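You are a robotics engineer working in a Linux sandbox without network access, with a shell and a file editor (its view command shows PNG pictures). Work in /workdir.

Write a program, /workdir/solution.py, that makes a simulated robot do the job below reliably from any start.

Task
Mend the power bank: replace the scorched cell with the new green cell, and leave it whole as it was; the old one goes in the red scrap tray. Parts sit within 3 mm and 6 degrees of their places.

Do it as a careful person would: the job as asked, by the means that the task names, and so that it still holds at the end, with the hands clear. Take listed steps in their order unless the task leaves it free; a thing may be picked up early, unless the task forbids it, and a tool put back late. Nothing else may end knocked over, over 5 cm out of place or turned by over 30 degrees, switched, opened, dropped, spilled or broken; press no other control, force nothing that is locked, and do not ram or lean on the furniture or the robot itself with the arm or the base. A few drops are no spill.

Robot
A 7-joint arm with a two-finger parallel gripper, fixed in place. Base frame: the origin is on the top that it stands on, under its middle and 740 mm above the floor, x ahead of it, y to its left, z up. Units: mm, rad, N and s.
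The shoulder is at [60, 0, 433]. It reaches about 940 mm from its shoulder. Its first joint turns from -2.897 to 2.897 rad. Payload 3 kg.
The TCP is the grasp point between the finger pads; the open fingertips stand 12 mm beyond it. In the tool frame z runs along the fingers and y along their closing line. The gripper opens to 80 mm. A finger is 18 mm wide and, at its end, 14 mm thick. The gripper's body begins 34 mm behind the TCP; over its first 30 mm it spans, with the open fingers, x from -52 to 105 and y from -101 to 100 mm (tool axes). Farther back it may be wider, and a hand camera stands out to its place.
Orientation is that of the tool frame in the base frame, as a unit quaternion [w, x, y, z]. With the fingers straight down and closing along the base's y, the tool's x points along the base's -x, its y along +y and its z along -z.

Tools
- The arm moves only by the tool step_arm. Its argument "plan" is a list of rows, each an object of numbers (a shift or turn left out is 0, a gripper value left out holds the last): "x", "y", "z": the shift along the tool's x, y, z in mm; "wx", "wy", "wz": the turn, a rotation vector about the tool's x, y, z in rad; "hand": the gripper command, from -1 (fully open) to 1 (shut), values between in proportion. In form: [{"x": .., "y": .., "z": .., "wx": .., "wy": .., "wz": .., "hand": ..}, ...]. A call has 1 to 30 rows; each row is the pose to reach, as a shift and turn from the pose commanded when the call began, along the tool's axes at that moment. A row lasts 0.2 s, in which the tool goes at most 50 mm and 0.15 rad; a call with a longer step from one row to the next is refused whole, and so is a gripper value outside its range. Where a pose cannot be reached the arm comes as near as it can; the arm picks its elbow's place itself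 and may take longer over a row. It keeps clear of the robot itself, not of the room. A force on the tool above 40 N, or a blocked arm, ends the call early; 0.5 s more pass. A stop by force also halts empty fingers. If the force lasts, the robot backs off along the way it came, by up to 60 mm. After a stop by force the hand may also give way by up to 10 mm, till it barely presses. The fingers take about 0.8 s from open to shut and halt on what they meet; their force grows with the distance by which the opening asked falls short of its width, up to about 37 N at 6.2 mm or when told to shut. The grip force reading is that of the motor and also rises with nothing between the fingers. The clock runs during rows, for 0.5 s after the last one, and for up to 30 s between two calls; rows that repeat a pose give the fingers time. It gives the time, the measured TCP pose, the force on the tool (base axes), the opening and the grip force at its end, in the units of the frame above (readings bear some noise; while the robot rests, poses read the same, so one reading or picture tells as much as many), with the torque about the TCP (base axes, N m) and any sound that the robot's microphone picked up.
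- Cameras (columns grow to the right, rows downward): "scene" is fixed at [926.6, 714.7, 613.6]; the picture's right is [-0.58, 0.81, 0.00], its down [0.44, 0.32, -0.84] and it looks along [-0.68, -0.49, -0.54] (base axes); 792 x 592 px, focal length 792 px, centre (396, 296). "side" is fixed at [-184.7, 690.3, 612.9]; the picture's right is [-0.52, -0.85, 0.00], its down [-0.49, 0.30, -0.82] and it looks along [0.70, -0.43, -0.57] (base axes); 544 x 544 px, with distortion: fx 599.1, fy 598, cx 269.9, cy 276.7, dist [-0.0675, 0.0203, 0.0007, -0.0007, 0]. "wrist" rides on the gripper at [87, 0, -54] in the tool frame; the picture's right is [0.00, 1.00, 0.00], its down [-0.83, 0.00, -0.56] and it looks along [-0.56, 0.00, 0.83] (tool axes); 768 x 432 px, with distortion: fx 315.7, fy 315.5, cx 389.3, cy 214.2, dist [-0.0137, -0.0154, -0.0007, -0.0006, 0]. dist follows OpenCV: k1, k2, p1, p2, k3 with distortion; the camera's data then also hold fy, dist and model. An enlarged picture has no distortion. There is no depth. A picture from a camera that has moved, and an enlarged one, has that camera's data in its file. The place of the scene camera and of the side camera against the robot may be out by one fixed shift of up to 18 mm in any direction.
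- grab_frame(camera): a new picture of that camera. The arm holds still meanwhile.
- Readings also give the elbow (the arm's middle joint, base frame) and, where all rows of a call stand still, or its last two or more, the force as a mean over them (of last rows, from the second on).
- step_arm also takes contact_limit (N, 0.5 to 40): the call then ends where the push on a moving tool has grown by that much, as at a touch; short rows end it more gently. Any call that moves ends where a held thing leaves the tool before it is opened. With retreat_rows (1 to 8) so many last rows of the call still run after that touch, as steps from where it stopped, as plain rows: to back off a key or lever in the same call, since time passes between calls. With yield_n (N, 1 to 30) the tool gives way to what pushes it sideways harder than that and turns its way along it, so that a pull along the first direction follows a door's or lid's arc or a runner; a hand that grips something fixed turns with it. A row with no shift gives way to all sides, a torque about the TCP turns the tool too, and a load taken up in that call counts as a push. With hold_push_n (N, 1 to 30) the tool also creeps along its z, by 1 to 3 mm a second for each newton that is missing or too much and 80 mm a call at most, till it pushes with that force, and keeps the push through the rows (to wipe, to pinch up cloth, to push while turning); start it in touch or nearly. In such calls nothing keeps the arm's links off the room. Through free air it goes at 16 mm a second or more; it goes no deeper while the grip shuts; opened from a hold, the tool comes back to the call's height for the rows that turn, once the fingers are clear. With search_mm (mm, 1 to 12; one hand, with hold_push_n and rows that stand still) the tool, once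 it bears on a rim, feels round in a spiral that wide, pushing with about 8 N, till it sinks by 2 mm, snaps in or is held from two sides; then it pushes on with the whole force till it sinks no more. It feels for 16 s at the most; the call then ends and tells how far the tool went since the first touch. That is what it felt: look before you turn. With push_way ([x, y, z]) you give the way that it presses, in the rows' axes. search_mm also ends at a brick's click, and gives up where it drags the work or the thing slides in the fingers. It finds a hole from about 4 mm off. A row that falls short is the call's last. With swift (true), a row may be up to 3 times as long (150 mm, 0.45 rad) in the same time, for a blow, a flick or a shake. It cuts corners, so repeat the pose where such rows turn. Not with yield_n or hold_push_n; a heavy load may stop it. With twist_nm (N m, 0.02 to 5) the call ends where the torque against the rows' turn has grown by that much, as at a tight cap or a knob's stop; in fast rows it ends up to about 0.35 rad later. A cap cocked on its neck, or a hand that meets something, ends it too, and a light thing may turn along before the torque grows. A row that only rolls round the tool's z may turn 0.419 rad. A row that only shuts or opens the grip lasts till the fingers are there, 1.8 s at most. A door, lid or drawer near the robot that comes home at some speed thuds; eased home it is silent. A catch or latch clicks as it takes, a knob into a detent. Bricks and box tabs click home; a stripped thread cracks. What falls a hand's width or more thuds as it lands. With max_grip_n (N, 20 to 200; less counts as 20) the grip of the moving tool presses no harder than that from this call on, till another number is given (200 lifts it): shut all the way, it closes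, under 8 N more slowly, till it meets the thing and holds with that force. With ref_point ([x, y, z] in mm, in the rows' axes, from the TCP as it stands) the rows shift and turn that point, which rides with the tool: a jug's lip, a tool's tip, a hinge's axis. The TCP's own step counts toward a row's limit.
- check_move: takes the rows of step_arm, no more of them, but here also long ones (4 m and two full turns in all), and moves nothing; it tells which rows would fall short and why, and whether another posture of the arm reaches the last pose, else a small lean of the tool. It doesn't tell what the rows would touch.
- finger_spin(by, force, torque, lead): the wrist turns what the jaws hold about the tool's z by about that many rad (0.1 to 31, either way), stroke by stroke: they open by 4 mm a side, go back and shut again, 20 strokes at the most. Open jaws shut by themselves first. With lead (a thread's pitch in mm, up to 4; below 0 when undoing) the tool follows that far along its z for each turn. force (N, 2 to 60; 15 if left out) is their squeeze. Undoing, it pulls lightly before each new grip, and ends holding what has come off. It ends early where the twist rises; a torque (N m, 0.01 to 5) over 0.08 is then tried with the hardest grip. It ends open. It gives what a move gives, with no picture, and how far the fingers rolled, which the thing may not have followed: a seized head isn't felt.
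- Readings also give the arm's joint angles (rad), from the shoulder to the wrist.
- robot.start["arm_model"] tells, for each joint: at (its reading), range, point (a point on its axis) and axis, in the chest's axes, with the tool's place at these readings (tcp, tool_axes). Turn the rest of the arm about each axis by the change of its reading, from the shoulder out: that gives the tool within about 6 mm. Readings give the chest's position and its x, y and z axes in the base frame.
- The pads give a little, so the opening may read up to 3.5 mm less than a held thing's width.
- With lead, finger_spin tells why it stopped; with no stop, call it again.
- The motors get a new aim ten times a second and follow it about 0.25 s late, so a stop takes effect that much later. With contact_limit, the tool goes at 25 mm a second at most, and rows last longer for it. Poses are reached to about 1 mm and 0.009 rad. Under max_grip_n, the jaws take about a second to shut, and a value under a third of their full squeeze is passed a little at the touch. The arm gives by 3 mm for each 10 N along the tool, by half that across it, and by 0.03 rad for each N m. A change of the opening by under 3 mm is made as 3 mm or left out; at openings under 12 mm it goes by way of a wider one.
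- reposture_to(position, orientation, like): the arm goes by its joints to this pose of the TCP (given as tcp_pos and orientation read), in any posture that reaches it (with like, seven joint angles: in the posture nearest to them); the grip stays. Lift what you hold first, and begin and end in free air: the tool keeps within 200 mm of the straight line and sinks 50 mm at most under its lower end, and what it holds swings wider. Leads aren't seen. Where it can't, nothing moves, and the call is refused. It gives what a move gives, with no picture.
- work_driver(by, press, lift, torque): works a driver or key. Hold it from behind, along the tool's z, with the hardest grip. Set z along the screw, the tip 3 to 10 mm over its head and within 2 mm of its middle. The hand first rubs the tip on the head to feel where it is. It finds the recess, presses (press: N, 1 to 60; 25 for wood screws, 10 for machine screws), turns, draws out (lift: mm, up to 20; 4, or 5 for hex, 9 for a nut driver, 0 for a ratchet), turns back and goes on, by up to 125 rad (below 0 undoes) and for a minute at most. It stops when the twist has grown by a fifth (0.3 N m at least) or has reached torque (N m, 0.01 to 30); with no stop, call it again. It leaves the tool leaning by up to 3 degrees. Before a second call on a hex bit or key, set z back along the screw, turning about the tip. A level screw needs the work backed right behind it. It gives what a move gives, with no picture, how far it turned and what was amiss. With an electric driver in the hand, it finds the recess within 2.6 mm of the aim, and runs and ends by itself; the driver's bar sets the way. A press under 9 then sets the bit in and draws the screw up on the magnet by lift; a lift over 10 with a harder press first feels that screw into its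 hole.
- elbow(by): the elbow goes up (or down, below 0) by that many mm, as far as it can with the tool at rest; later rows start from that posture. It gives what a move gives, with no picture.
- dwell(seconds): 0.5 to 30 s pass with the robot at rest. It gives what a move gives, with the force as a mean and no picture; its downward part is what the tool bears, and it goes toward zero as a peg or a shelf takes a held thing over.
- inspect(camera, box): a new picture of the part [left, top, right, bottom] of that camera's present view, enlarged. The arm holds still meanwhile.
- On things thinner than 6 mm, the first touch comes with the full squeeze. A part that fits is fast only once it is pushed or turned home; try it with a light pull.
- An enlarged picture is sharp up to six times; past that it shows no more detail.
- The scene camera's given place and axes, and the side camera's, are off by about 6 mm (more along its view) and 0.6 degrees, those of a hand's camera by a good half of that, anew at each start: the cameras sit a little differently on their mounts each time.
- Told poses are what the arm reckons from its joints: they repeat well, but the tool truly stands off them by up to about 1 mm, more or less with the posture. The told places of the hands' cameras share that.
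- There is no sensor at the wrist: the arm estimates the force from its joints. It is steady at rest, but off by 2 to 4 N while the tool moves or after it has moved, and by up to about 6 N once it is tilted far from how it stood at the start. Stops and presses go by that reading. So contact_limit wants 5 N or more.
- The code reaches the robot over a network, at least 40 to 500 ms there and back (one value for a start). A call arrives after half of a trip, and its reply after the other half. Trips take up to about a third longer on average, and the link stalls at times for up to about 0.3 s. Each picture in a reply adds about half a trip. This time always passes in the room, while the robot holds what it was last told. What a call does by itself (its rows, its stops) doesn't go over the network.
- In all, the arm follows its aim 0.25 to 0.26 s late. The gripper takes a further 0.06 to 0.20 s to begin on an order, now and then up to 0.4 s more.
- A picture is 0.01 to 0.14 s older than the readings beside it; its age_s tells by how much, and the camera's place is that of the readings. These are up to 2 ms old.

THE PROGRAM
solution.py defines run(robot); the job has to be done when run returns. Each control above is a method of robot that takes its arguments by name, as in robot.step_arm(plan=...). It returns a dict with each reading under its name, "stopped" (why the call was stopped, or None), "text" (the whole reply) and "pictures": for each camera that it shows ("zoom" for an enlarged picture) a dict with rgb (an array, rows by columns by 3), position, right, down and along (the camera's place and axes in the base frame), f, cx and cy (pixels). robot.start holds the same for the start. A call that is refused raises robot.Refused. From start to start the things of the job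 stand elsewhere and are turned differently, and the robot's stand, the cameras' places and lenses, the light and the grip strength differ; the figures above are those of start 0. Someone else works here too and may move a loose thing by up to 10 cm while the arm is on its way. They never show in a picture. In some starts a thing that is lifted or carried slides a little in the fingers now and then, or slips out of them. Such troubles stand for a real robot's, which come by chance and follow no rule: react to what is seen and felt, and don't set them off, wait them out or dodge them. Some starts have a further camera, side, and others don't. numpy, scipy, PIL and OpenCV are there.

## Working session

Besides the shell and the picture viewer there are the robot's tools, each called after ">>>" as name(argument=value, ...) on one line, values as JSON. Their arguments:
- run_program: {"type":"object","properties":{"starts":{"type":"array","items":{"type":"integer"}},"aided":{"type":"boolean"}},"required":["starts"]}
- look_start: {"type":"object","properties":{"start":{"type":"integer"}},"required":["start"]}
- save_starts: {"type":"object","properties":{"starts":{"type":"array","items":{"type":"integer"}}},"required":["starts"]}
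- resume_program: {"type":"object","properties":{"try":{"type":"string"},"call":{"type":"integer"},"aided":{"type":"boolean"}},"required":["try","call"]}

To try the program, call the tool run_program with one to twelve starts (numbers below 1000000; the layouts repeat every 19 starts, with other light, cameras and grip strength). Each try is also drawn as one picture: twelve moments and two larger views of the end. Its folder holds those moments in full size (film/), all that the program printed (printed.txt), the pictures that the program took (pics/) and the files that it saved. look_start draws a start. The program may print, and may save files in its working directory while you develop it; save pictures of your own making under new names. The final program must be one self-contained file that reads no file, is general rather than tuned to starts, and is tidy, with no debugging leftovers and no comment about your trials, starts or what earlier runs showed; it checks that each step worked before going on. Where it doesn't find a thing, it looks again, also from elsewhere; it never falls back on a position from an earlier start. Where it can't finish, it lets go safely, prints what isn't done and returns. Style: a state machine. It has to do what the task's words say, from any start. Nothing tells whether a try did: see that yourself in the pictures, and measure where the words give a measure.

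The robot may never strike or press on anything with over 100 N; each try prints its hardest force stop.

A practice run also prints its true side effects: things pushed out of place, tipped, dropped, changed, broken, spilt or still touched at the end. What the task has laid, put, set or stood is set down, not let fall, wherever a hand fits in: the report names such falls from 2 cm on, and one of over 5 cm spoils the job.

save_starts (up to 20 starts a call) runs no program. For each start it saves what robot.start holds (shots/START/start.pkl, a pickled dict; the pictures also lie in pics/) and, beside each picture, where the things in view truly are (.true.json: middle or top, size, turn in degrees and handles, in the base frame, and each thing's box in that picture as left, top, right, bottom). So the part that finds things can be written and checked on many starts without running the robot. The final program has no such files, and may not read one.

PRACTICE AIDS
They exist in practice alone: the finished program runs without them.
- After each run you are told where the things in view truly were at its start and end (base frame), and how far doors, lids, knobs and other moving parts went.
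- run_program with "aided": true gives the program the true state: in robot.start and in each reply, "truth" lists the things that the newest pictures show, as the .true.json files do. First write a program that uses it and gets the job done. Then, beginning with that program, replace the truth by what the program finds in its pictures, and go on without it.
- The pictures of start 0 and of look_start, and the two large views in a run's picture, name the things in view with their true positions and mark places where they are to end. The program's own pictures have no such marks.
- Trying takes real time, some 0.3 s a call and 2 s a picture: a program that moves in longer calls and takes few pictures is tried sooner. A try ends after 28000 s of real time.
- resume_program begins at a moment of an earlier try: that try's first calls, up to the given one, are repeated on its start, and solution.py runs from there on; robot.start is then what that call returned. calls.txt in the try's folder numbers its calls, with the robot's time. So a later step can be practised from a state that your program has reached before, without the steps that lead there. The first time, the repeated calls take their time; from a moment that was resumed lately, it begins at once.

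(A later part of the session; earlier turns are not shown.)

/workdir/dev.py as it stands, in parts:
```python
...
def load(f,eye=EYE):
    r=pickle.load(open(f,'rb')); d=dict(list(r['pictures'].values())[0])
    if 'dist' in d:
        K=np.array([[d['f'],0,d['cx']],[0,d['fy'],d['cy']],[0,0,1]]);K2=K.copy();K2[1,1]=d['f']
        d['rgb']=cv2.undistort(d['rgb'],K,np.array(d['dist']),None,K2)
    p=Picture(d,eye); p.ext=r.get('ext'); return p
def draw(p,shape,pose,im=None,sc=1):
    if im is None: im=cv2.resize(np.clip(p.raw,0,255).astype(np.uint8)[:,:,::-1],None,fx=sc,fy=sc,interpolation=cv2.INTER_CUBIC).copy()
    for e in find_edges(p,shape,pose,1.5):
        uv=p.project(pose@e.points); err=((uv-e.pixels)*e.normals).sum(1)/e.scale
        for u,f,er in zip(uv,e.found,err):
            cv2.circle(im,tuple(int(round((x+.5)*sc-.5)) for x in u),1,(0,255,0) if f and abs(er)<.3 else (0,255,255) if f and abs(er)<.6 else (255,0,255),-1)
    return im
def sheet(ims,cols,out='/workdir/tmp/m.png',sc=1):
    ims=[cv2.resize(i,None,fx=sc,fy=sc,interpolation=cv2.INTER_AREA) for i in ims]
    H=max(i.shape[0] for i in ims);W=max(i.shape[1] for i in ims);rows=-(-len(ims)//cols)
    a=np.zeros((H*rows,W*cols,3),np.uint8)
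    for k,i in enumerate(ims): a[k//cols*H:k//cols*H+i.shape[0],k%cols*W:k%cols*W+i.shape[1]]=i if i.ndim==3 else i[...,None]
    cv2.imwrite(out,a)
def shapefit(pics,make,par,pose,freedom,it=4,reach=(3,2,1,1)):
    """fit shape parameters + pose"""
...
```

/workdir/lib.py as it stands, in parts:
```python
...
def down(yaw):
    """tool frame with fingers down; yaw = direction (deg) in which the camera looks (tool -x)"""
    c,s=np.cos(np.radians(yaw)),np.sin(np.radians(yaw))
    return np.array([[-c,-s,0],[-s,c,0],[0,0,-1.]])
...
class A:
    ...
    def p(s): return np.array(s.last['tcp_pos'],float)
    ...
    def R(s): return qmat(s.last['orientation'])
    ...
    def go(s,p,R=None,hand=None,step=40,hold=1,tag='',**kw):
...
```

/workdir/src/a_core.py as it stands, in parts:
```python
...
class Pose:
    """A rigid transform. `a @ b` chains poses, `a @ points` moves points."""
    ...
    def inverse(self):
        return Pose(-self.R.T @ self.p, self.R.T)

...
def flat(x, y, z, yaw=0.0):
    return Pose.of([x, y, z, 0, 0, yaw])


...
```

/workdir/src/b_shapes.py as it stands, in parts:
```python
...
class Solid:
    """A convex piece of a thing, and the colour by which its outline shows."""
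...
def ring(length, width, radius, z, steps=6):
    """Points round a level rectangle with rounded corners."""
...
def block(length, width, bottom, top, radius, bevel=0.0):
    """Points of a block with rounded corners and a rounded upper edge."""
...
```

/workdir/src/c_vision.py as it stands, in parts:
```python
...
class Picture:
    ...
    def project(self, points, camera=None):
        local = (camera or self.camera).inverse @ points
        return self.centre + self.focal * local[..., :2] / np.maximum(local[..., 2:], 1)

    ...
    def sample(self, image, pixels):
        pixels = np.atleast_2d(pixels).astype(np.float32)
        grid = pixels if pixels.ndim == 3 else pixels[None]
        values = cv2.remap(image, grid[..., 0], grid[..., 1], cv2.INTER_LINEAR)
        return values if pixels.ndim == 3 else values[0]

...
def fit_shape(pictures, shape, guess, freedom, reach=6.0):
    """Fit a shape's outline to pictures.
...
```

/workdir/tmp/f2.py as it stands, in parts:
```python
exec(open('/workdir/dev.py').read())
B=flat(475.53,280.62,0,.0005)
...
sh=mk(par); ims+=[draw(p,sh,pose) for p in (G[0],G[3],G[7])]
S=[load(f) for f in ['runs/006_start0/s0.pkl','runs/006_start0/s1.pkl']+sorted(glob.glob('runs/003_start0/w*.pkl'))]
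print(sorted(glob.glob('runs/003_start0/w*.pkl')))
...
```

View /workdir/tmp/m.png

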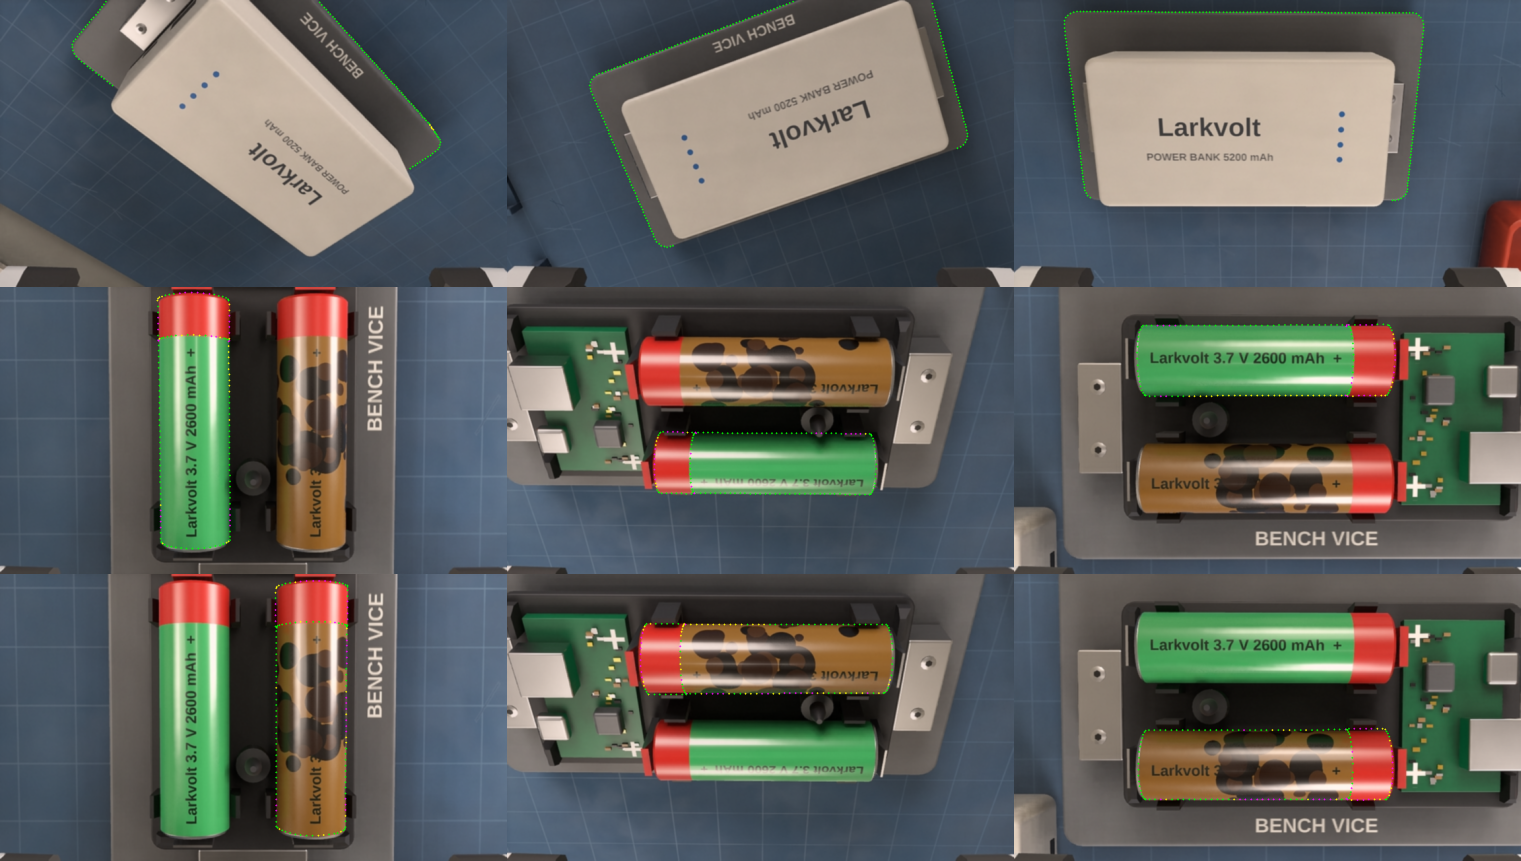

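View /workdir/tmp/m2.png

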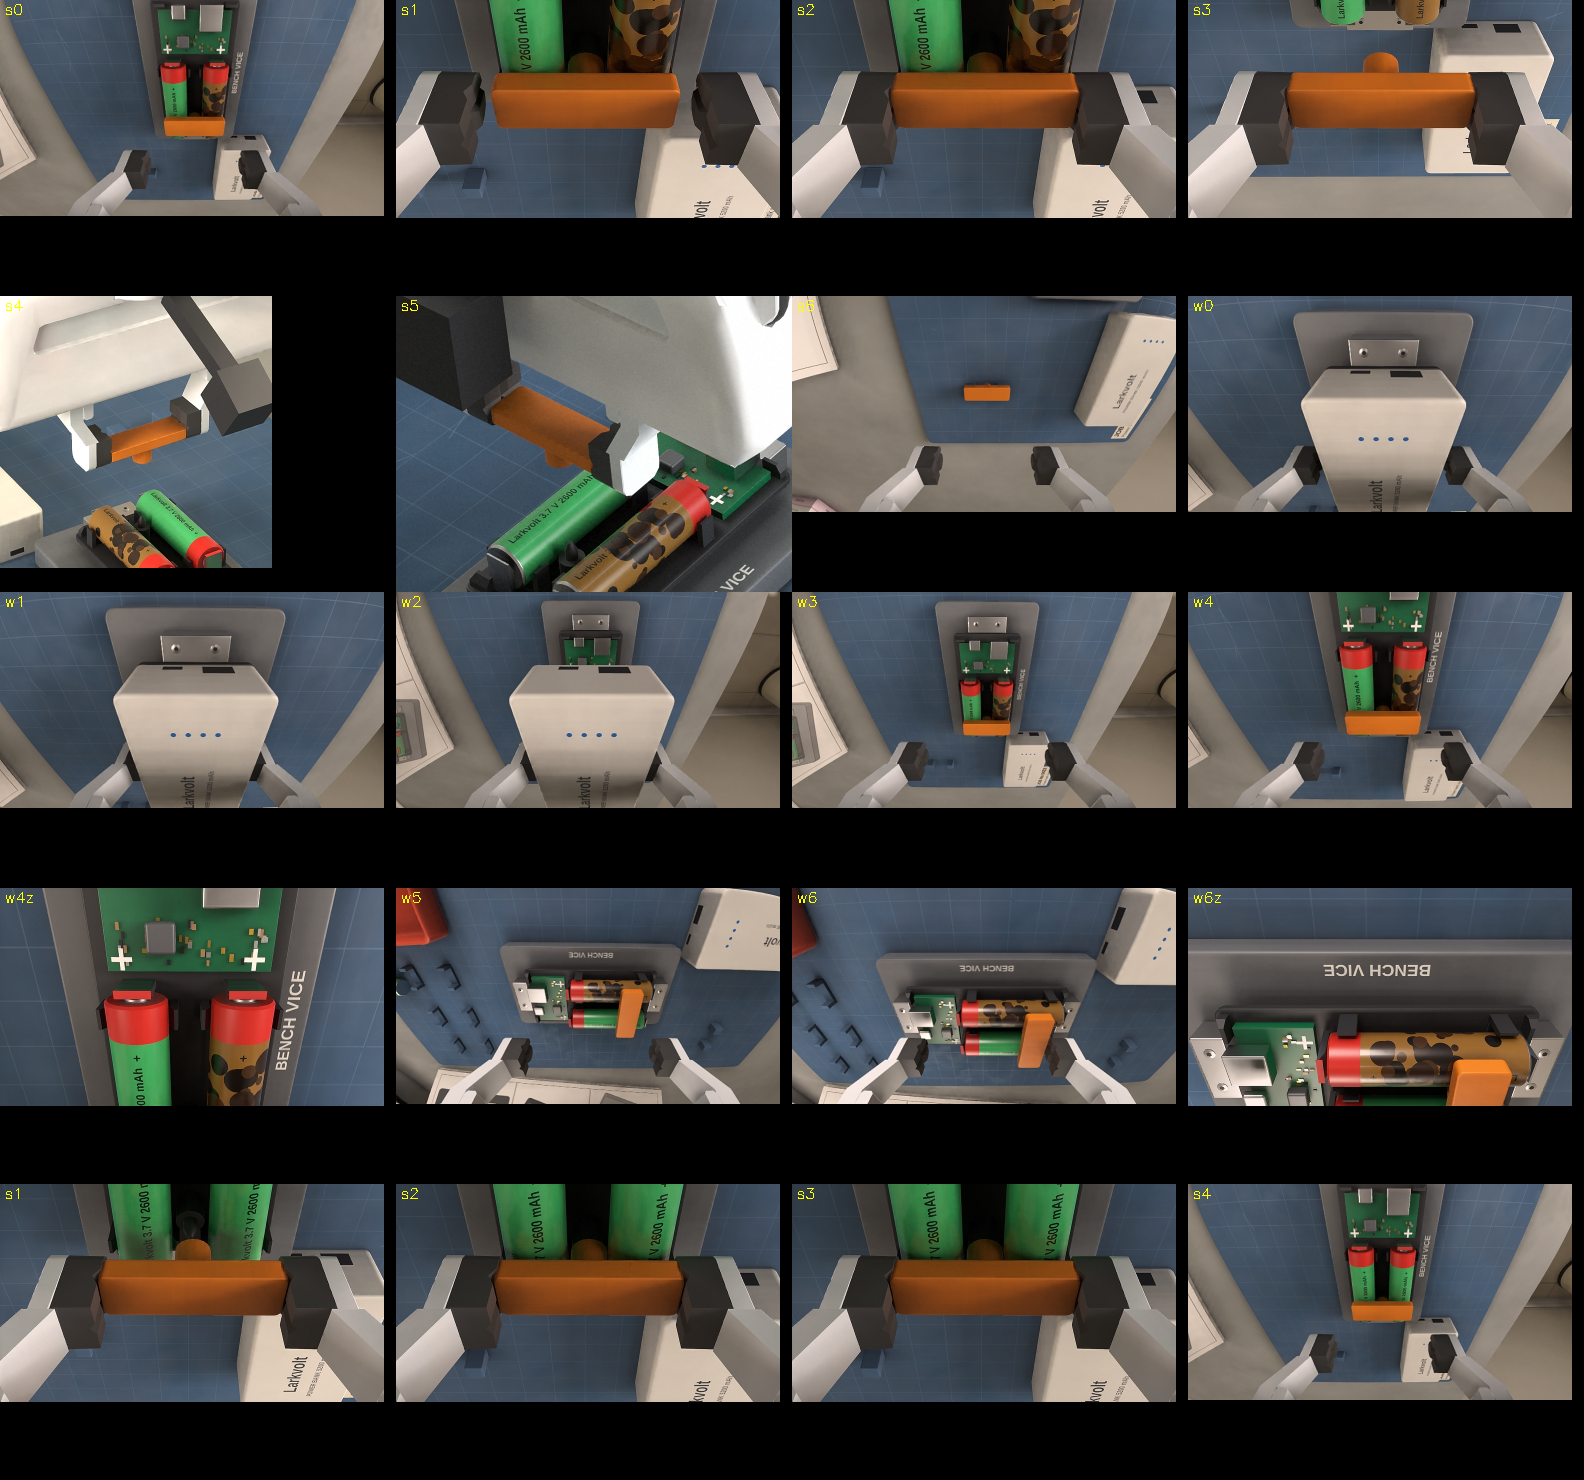

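```bash
cd /workdir && cat > tmp/f3.py <<'E'
exec(open('/workdir/dev.py').read())
B=flat(475.53,280.62,0,.0005)
S=[load(f) for f in ['runs/006_start0/s0.pkl','runs/006_start0/s1.pkl']+['runs/003_start0/w%s.pkl'%k for k in ('3','4','5','6','6z')]]
mk=lambda q:[Solid(block(q[0],q[1],-q[2],0,q[3],q[4]),'orange'),Solid(ring(10,10,5,-q[2],9)+ring(10,10,5,-16,9),'orange')]
par,pose,m=shapefit(S,mk,[16,48,7,1.5,1],B@flat(31,0,61),[1,1,1,0,0,1]); print('strap',par,(B.inverse@pose).six,m)
sh=mk(par); ims=[draw(p,sh,pose) for p in (S[1],S[4],S[6])]
H=[load('runs/006_start0/s3.pkl'),load('runs/009_start0/s1.pkl'),load('runs/009_start0/s3.pkl')]
for h in H:
    T=Pose(h.ext['tcp'],Rotation.from_quat(np.roll(h.ext['q'],-1)).as_matrix())
    f=fit_shape([h],sh,flat(*(T.p+[0,0,-4])),[3,2,3,.05,.2,.05]); print(T.p,f.pose.six,f.support); ims.append(draw(h,sh,f.pose))
K=[load(f'runs/008_start0/K{k}.pkl') for k in range(3)]+[load(f'runs/008_start0/t0.pkl'),load('runs/005_start0/L12.pkl'),load('runs/005_start0/L7.pkl')]
mk=lambda q:[Solid(ring(q[0],q[1],q[2],q[6])+ring(q[3],q[4],q[5],0),'red')]
par,pose,m=shapefit(K,mk,[115,70,10,110,65,10,26],B@flat(-185,85,6),[1,1,0,0,0,1],reach=(5,3,2,1)); print('tray',par,(B.inverse@pose).six,m)
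sh=mk(par); ims+=[draw(p,sh,pose) for p in (K[0],K[1],K[2])]
def ortho(p,z,x0,x1,y0,y1,s):
    X,Y=np.meshgrid(np.arange(x0,x1,1/s),np.arange(y1,y0,-1/s)); im=p.sample(p.raw,p.project(B@np.dstack([X,Y,0*X+z])))
    im=np.clip(im*1.8,0,255).astype(np.uint8)[:,:,::-1].copy()
    for x in range(x0,x1,10): im[::4,int((x-x0)*s)]=(0,255,255); cv2.putText(im,str(x),(int((x-x0)*s),12),0,.35,(0,255,255))
    for y in range(y1,y0,-10): im[int((y1-y)*s),::4]=(0,255,255); cv2.putText(im,str(y),(0,int((y1-y)*s)),0,.35,(0,255,255))
    return im
sheet(ims,3,sc=.66)
Z=[load(f'runs/008_start0/K{k}z.pkl') for k in range(3)]
sheet([ortho(p,z,-200,-100,-120,40,4.5) for z in (6,18) for p in Z],3,'tmp/m2.png')
E
python3 tmp/f3.py
```

```text
strap [16.239 48.725  5.51   2.253  0.452] [31.312 -0.183 59.568  0.     0.     0.005] 0.2190713476709688
[506.3 279.7 109.6] [506.994 280.362 104.718   0.003  -0.011  -0.   ] 0.9528301886792453
[506.2 280.3  76. ] [506.804 281.293  72.162   0.002   0.003  -0.003] 0.9719626168224299
[506.5 280.5  64.5] [507.349 280.884  60.333  -0.002  -0.003  -0.007] 0.9439252336448598
tray [115.336  70.486   8.576 111.96   67.026   4.154  24.285] [-185.335   84.909    6.       0.       0.      -0.002] 0.1367204381926042
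```

View /workdir/tmp/m.png

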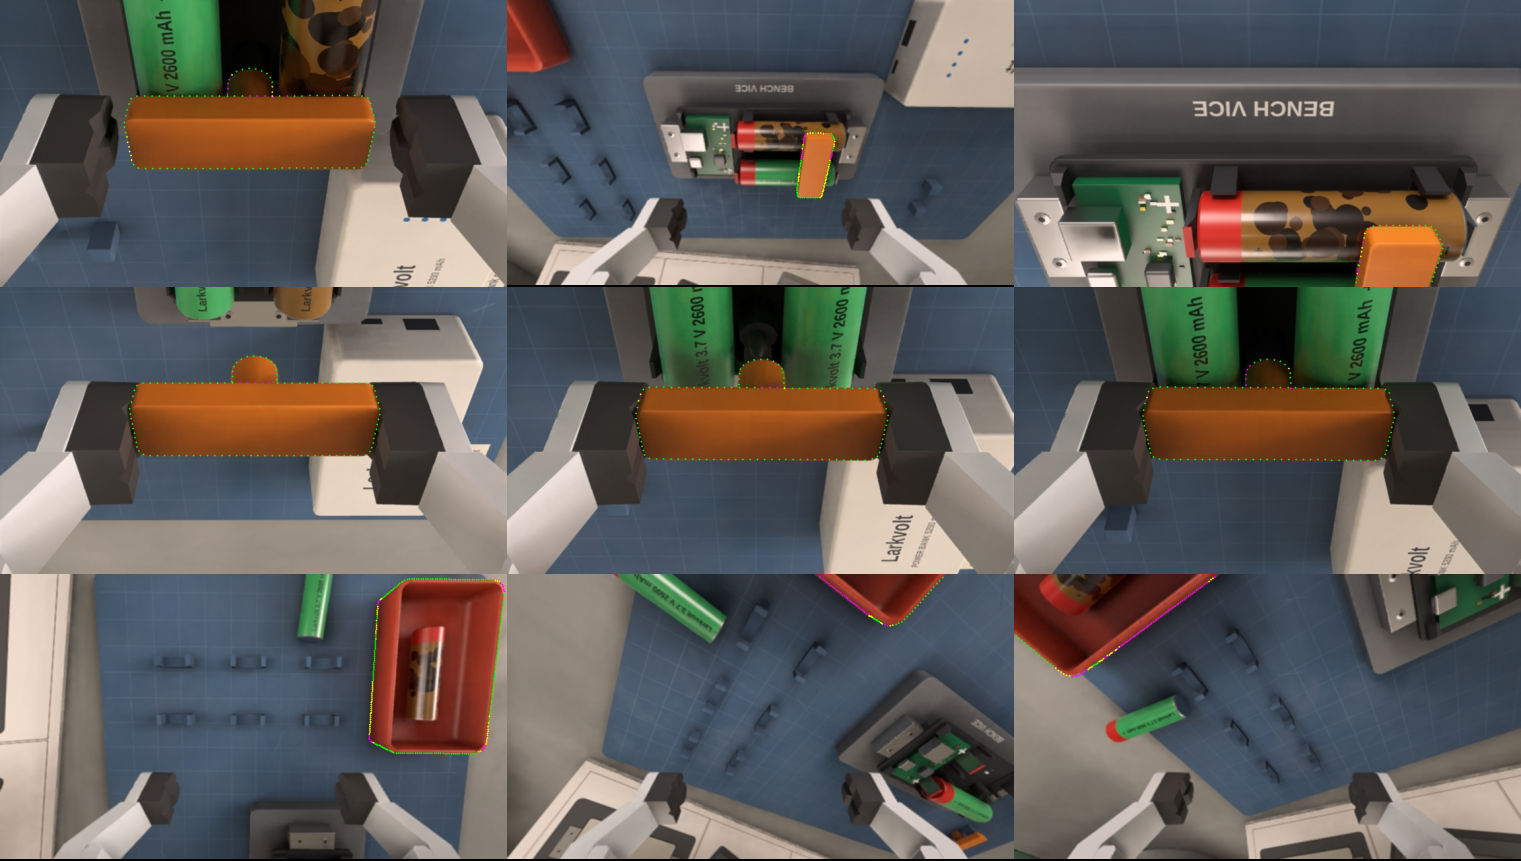

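View /workdir/tmp/m2.png

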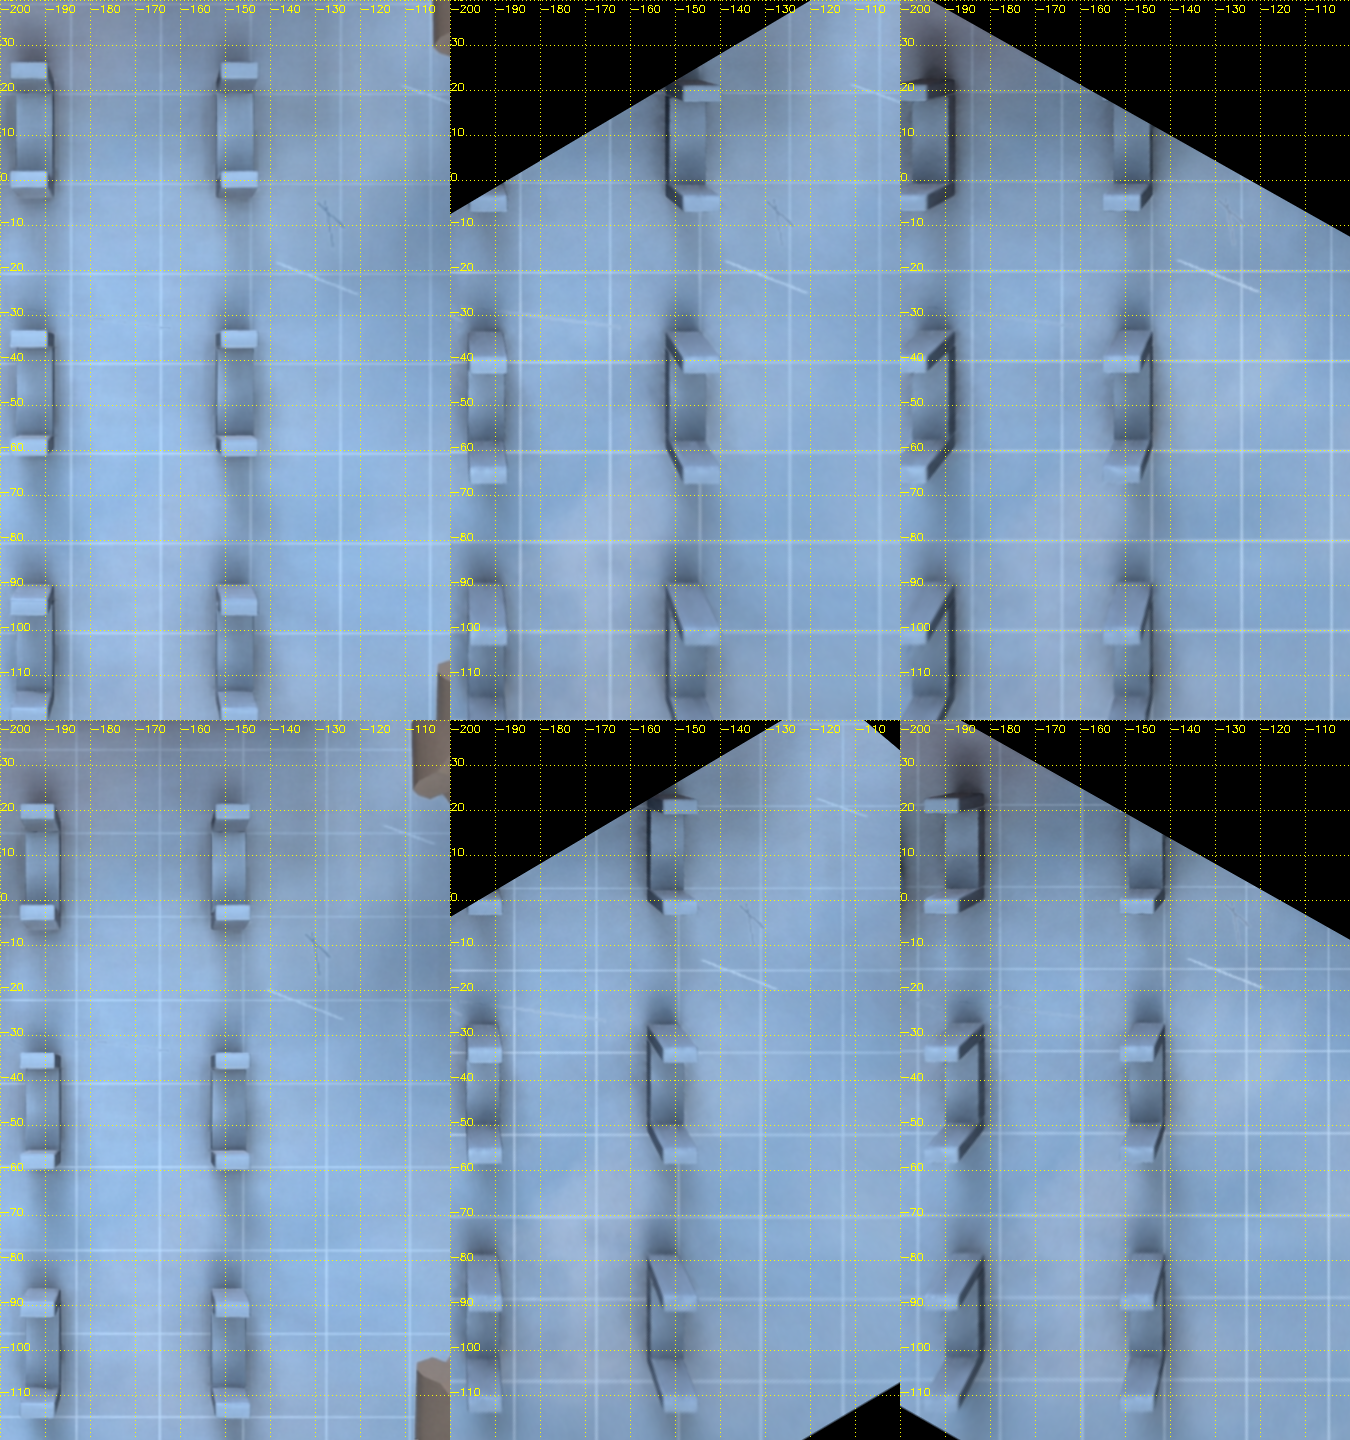

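```bash
cd /workdir
cat > ex11.py <<'E'
def run(robot):
    a=A(robot); a.show=lambda *x:None
    def chk(p,R):
        d=a.cR.T@(np.array(p,float)-a.cp); w=Rot.from_matrix(a.cR.T@R).as_rotvec()
        return robot.check_move(plan=[dict(zip(('x','y','z','wx','wy','wz'),map(float,np.r_[d,w])))])
    a.go([450,-100,350],down(0))
    a.go([450,-100,120],down(0))
    r=chk([300,-23,100],down(0)); print({k:v for k,v in r.items()})
    r=chk([200,-23,100],down(0)); print({k:v for k,v in r.items()})
    for yaw in (0,45,90,-45,-90):
        for p in ([253,-23,24],[253,-23,70],[253,-23,120],[230,-23,24],[187,266,24],[170,240,24]):
            print(yaw,p,chk(p,down(yaw))['text'][:130].replace('\n',' '))
    P=np.array([463,-138,130.]); R=down(-45)
    a.go(P,R)
    rng=np.random.default_rng(0)
    def e(tag): print(tag,np.round(a.p-a.cp,1),np.round(Rot.from_matrix(a.R@a.cR.T).as_rotvec()*1000),end=' | ')
    for k in range(6): a.go(a.cp,R,hold=0); e('still')
    print()
    for k in range(8): a.go(a.cp+[0,0,-2],R,hold=0); e('z2')
    print()
    for k in range(6): a.go(a.cp+[0,.3,0],R,hold=0); e('y.3')
    print()
    for k in range(6): a.go(a.cp+[0,.6*(-1)**k,0],R,hold=0); e('y+-.6')
    print()
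    for k in range(6): a.go(a.cp+[0,0,10*(-1)**k],R,hold=0); e('z+-10')
    print()
    for k in range(6): a.go(a.cp+[0,0,10*(-1)**k],R,hold=3,step=2); e('slow z+-10')
    print()
E
cat lib.py ex11.py > solution.py
```

```text
(no output)
```

>>> run_program(starts=[7], aided=true)

```text
start 7: the program ran to its end; ended at 54 s after 73 calls; force stops 0; side effects: none; picture: runs/014_start7/film.png
truly, at the start (base frame, mm): green cell middle [253.0, -23.0, 15.0], turned 83.0 degrees; power bank lid middle [463.0, -138.0, 49.0], turned 135.0 degrees; red scrap tray top [392.0, 53.0, 10.0], turned 135.0 degrees; scrap tray middle [392.0, 53.0, 19.0], turned 135.0 degrees
truly, at the end (base frame, mm): green cell middle [253.0, -23.0, 15.0], turned 83.0 degrees; power bank lid middle [463.0, -138.0, 49.0], turned 135.0 degrees; red scrap tray top [392.0, 53.0, 10.0], turned 135.0 degrees; clamped power bank middle [463.0, -138.0, 29.0], turned 135.0 degrees; blue job board middle [453.0, -148.0, 9.0], turned 135.0 degrees; scrap tray middle [392.0, 53.0, 19.0], turned 135.0 degrees; power bank leaflet middle [199.0, -325.0, 133.0], turned 139.0 degrees
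and 0.017 rad; no clear posture reaches the l
-45 [187, 266, 24] would fall short: row 1 (row 1: the arm would meet the robot's body; short by 66.0 mm and 0.105 rad; no clear posture reaches the 
-45 [170, 240, 24] would fall short: row 1 (row 1: the arm would meet the robot's body; short by 108.0 mm and 0.192 rad; no clear posture reaches the
-90 [253, -23, 24] every row is in reach
-90 [253, -23, 70] would fall short: row 1 (row 1: the arm would meet the robot's body; short by 5.0 mm and 0.035 rad; no clear posture reaches the l
-90 [253, -23, 120] would fall short: row 1 (row 1: joint 4, 6 at its end (1 is at the shoulder); short by 18.0 mm and 0.122 rad; no clear posture rea
-90 [230, -23, 24] would fall short: row 1 (row 1: the arm would meet the robot's body; short by 23.0 mm and 0.14 rad; no clear posture reaches the l
-90 [187, 266, 24] would fall short: row 1 (row 1: the arm would meet the robot's body; short by 107.0 mm and 0.367 rad; another posture of the arm r
-90 [170, 240, 24] would fall short: row 1 (row 1: the arm would meet the robot's body; short by 123.0 mm and 0.419 rad; no clear posture reaches the
still [-0.4 -0.6 -0.5] [5. 2. 1.] | still [-0.4 -0.6 -0.5] [5. 2. 1.] | still [-0.4 -0.6 -0.5] [5. 2. 1.] | still [-0.4 -0.6 -0.5] [5. 2. 1.] | still [-0.4 -0.6 -0.5] [5. 2. 1.] | still [-0.4 -0.6 -0.5] [5. 2. 1.] | 
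z2 [-0.4 -0.4  0.1] [5. 2. 1.] | z2 [-0.2 -0.4 -0.2] [5. 2. 1.] | z2 [ 0.  -0.5 -0.2] [5. 2. 1.] | z2 [-0.2 -0.5 -0.2] [5. 2. 4.] | z2 [-0.3 -0.4 -0.3] [5. 2. 4.] | z2 [-0.4 -0.7 -0.5] [5. 2. 1.] | z2 [ 0.1 -0.5  0.2] [5. 2. 1.] | z2 [-0.1 -0.6  0.2] [5. 2. 1.] | 
y.3 [0.2 0.2 0.5] [5. 2. 1.] | y.3 [ 0.2 -0.1  0.5] [5. 2. 1.] | y.3 [ 0.2 -0.4  0.5] [5. 2. 1.] | y.3 [ 0.2 -0.7  0.5] [5. 2. 1.] | y.3 [ 0.3 -0.2  0.1] [5. 2. 1.] | y.3 [ 0.3 -0.6  0.1] [5. 2. 1.] | 
y+-.6 [0.3 0.2 0.1] [5. 2. 1.] | y+-.6 [ 0.  -0.4  0.1] [5. 2. 1.] | y+-.6 [ 0.3 -0.2  0.2] [5. 2. 1.] | y+-.6 [ 0.3 -0.4  0.2] [5. 2. 1.] | y+-.6 [ 0.2 -0.   0. ] [5. 2. 1.] | y+-.6 [ 0.3 -0.5 -0.1] [5. 2. 1.] | 
z+-10 [-0.3 -0.1 -0.4] [5. 2. 1.] | z+-10 [ 0.2 -0.3 -0.6] [5. 2. 1.] | z+-10 [-0.2 -0.  -0.1] [5. 2. 1.] | z+-10 [ 0.2  0.2 -0.1] [5. 2. 1.] | z+-10 [-0.5 -0.1  0.2] [5. 2. 1.] | z+-10 [ 0.3  0.1 -0.3] [5. 2. 1.] | 
slow z+-10 [-0.5 -0.3 -0.2] [5. 2. 1.] | slow z+-10 [-0.1 -0.4 -0.1] [5. 2. 1.] | slow z+-10 [ 0.  -0.  -0.5] [5. 2. 1.] | slow z+-10 [ 0.  -0.6  0. ] [5. 2. 1.] | slow z+-10 [ 0.2 -0.1 -0.6] [5. 2. 1.] | slow z+-10 [ 0.3 -0.2 -0.1] [5. 2. 1.] |
```

```bash
cd /workdir && head -33 runs/014_start7/printed.txt | cut -c1-420
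```

```text
{'stopped': None, 'text': 'every row is in reach', 'every row is in reach': '', 'truth': [{'name': 'green cell', 'centre': [253.0, -23.0, 15.0], 'size': [65.0, 18.0, 18.0], 'yaw': 83.0, 'tilt': 0, 'foot_top_z': [6.0, 24.0]}, {'name': 'power bank lid', 'centre': [463.0, -138.0, 49.0], 'size': [114.0, 59.0, 28.0], 'yaw': 135.0, 'tilt': 0, 'foot_top_z': [35.0, 63.0]}, {'name': 'red scrap tray', 'top': [392.0, 53.0, 10.0
{'stopped': None, 'text': 'would fall short: row 1 (row 1: joint 4, 6 at its end (1 is at the shoulder); short by 72.0 mm and 0.0 rad; no clear posture reaches the last pose from here)', 'would fall short': 'row 1 (row 1: joint 4, 6 at its end (1 is at the shoulder); short by 72.0 mm and 0.0 rad; no clear posture reaches the last pose from here)', 'truth': [{'name': 'green cell', 'centre': [253.0, -23.0, 15.0], 'size
0 [253, -23, 24] would fall short: row 1 (row 1: the arm would meet the robot's body; short by 6.0 mm and 0.0 rad; no clear posture reaches the las
0 [253, -23, 70] would fall short: row 1 (row 1: joint 4, 6 at its end (1 is at the shoulder); short by 20.0 mm and 0.0 rad; no clear posture reach
0 [253, -23, 120] would fall short: row 1 (row 1: joint 4, 6 at its end (1 is at the shoulder); short by 18.0 mm and 0.0 rad; no clear posture reach
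0 [230, -23, 24] would fall short: row 1 (row 1: the arm would meet the robot's body; short by 30.0 mm and 0.0 rad; no clear posture reaches the la
0 [187, 266, 24] would fall short: row 1 (row 1: the arm would meet the robot's body; short by 108.0 mm and 0.0 rad; another posture of the arm rea
0 [170, 240, 24] would fall short: row 1 (row 1: the arm would meet the robot's body; short by 123.0 mm and 0.0 rad; no clear posture reaches the l
45 [253, -23, 24] every row is in reach
45 [253, -23, 70] every row is in reach
45 [253, -23, 120] every row is in reach
45 [230, -23, 24] would fall short: row 1 (row 1: the arm would meet the robot's body; short by 7.0 mm and 0.017 rad; no clear posture reaches the l
45 [187, 266, 24] would fall short: row 1 (row 1: the arm would meet the robot's body; short by 89.0 mm and 0.14 rad; no clear posture reaches the l
45 [170, 240, 24] would fall short: row 1 (row 1: the arm would meet the robot's body; short by 108.0 mm and 0.192 rad; no clear posture reaches the
90 [253, -23, 24] every row is in reach
90 [253, -23, 70] would fall short: row 1 (row 1: joint 4, 6 at its end (1 is at the shoulder); short by 20.0 mm and 0.14 rad; no clear posture reac
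90 [253, -23, 120] would fall short: row 1 (row 1: joint 4, 6 at its end (1 is at the shoulder); short by 18.0 mm and 0.122 rad; no clear posture rea
90 [230, -23, 24] would fall short: row 1 (row 1: the arm would meet the robot's body; short by 33.0 mm and 0.209 rad; no clear posture reaches the 
90 [187, 266, 24] would fall short: row 1 (row 1: the arm would meet the robot's body; short by 106.0 mm and 0.349 rad; another posture of the arm r
90 [170, 240, 24] would fall short: row 1 (row 1: the arm would meet the robot's body; short by 123.0 mm and 0.419 rad; another posture of the arm r
-45 [253, -23, 24] every row is in reach
-45 [253, -23, 70] every row is in reach
-45 [253, -23, 120] every row is in reach
-45 [230, -23, 24] would fall short: row 1 (row 1: the arm would meet the robot's body; short by 7.0 mm and 0.017 rad; no clear posture reaches the l
-45 [187, 266, 24] would fall short: row 1 (row 1: the arm would meet the robot's body; short by 66.0 mm and 0.105 rad; no clear posture reaches the 
-45 [170, 240, 24] would fall short: row 1 (row 1: the arm would meet the robot's body; short by 108.0 mm and 0.192 rad; no clear posture reaches the
-90 [253, -23, 24] every row is in reach
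-90 [253, -23, 70] would fall short: row 1 (row 1: the arm would meet the robot's body; short by 5.0 mm and 0.035 rad; no clear posture reaches the l
-90 [253, -23, 120] would fall short: row 1 (row 1: joint 4, 6 at its end (1 is at the shoulder); short by 18.0 mm and 0.122 rad; no clear posture rea
-90 [230, -23, 24] would fall short: row 1 (row 1: the arm would meet the robot's body; short by 23.0 mm and 0.14 rad; no clear posture reaches the l
-90 [187, 266, 24] would fall short: row 1 (row 1: the arm would meet the robot's body; short by 107.0 mm and 0.367 rad; another posture of the arm r
-90 [170, 240, 24] would fall short: row 1 (row 1: the arm would meet the robot's body; short by 123.0 mm and 0.419 rad; no clear posture reaches the
still [-0.4 -0.6 -0.5] [5. 2. 1.] | still [-0.4 -0.6 -0.5] [5. 2. 1.] | still [-0.4 -0.6 -0.5] [5. 2. 1.] | still [-0.4 -0.6 -0.5] [5. 2. 1.] | still [-0.4 -0.6 -0.5] [5. 2. 1.] | still [-0.4 -0.6 -0.5] [5. 2. 1.] | 
```

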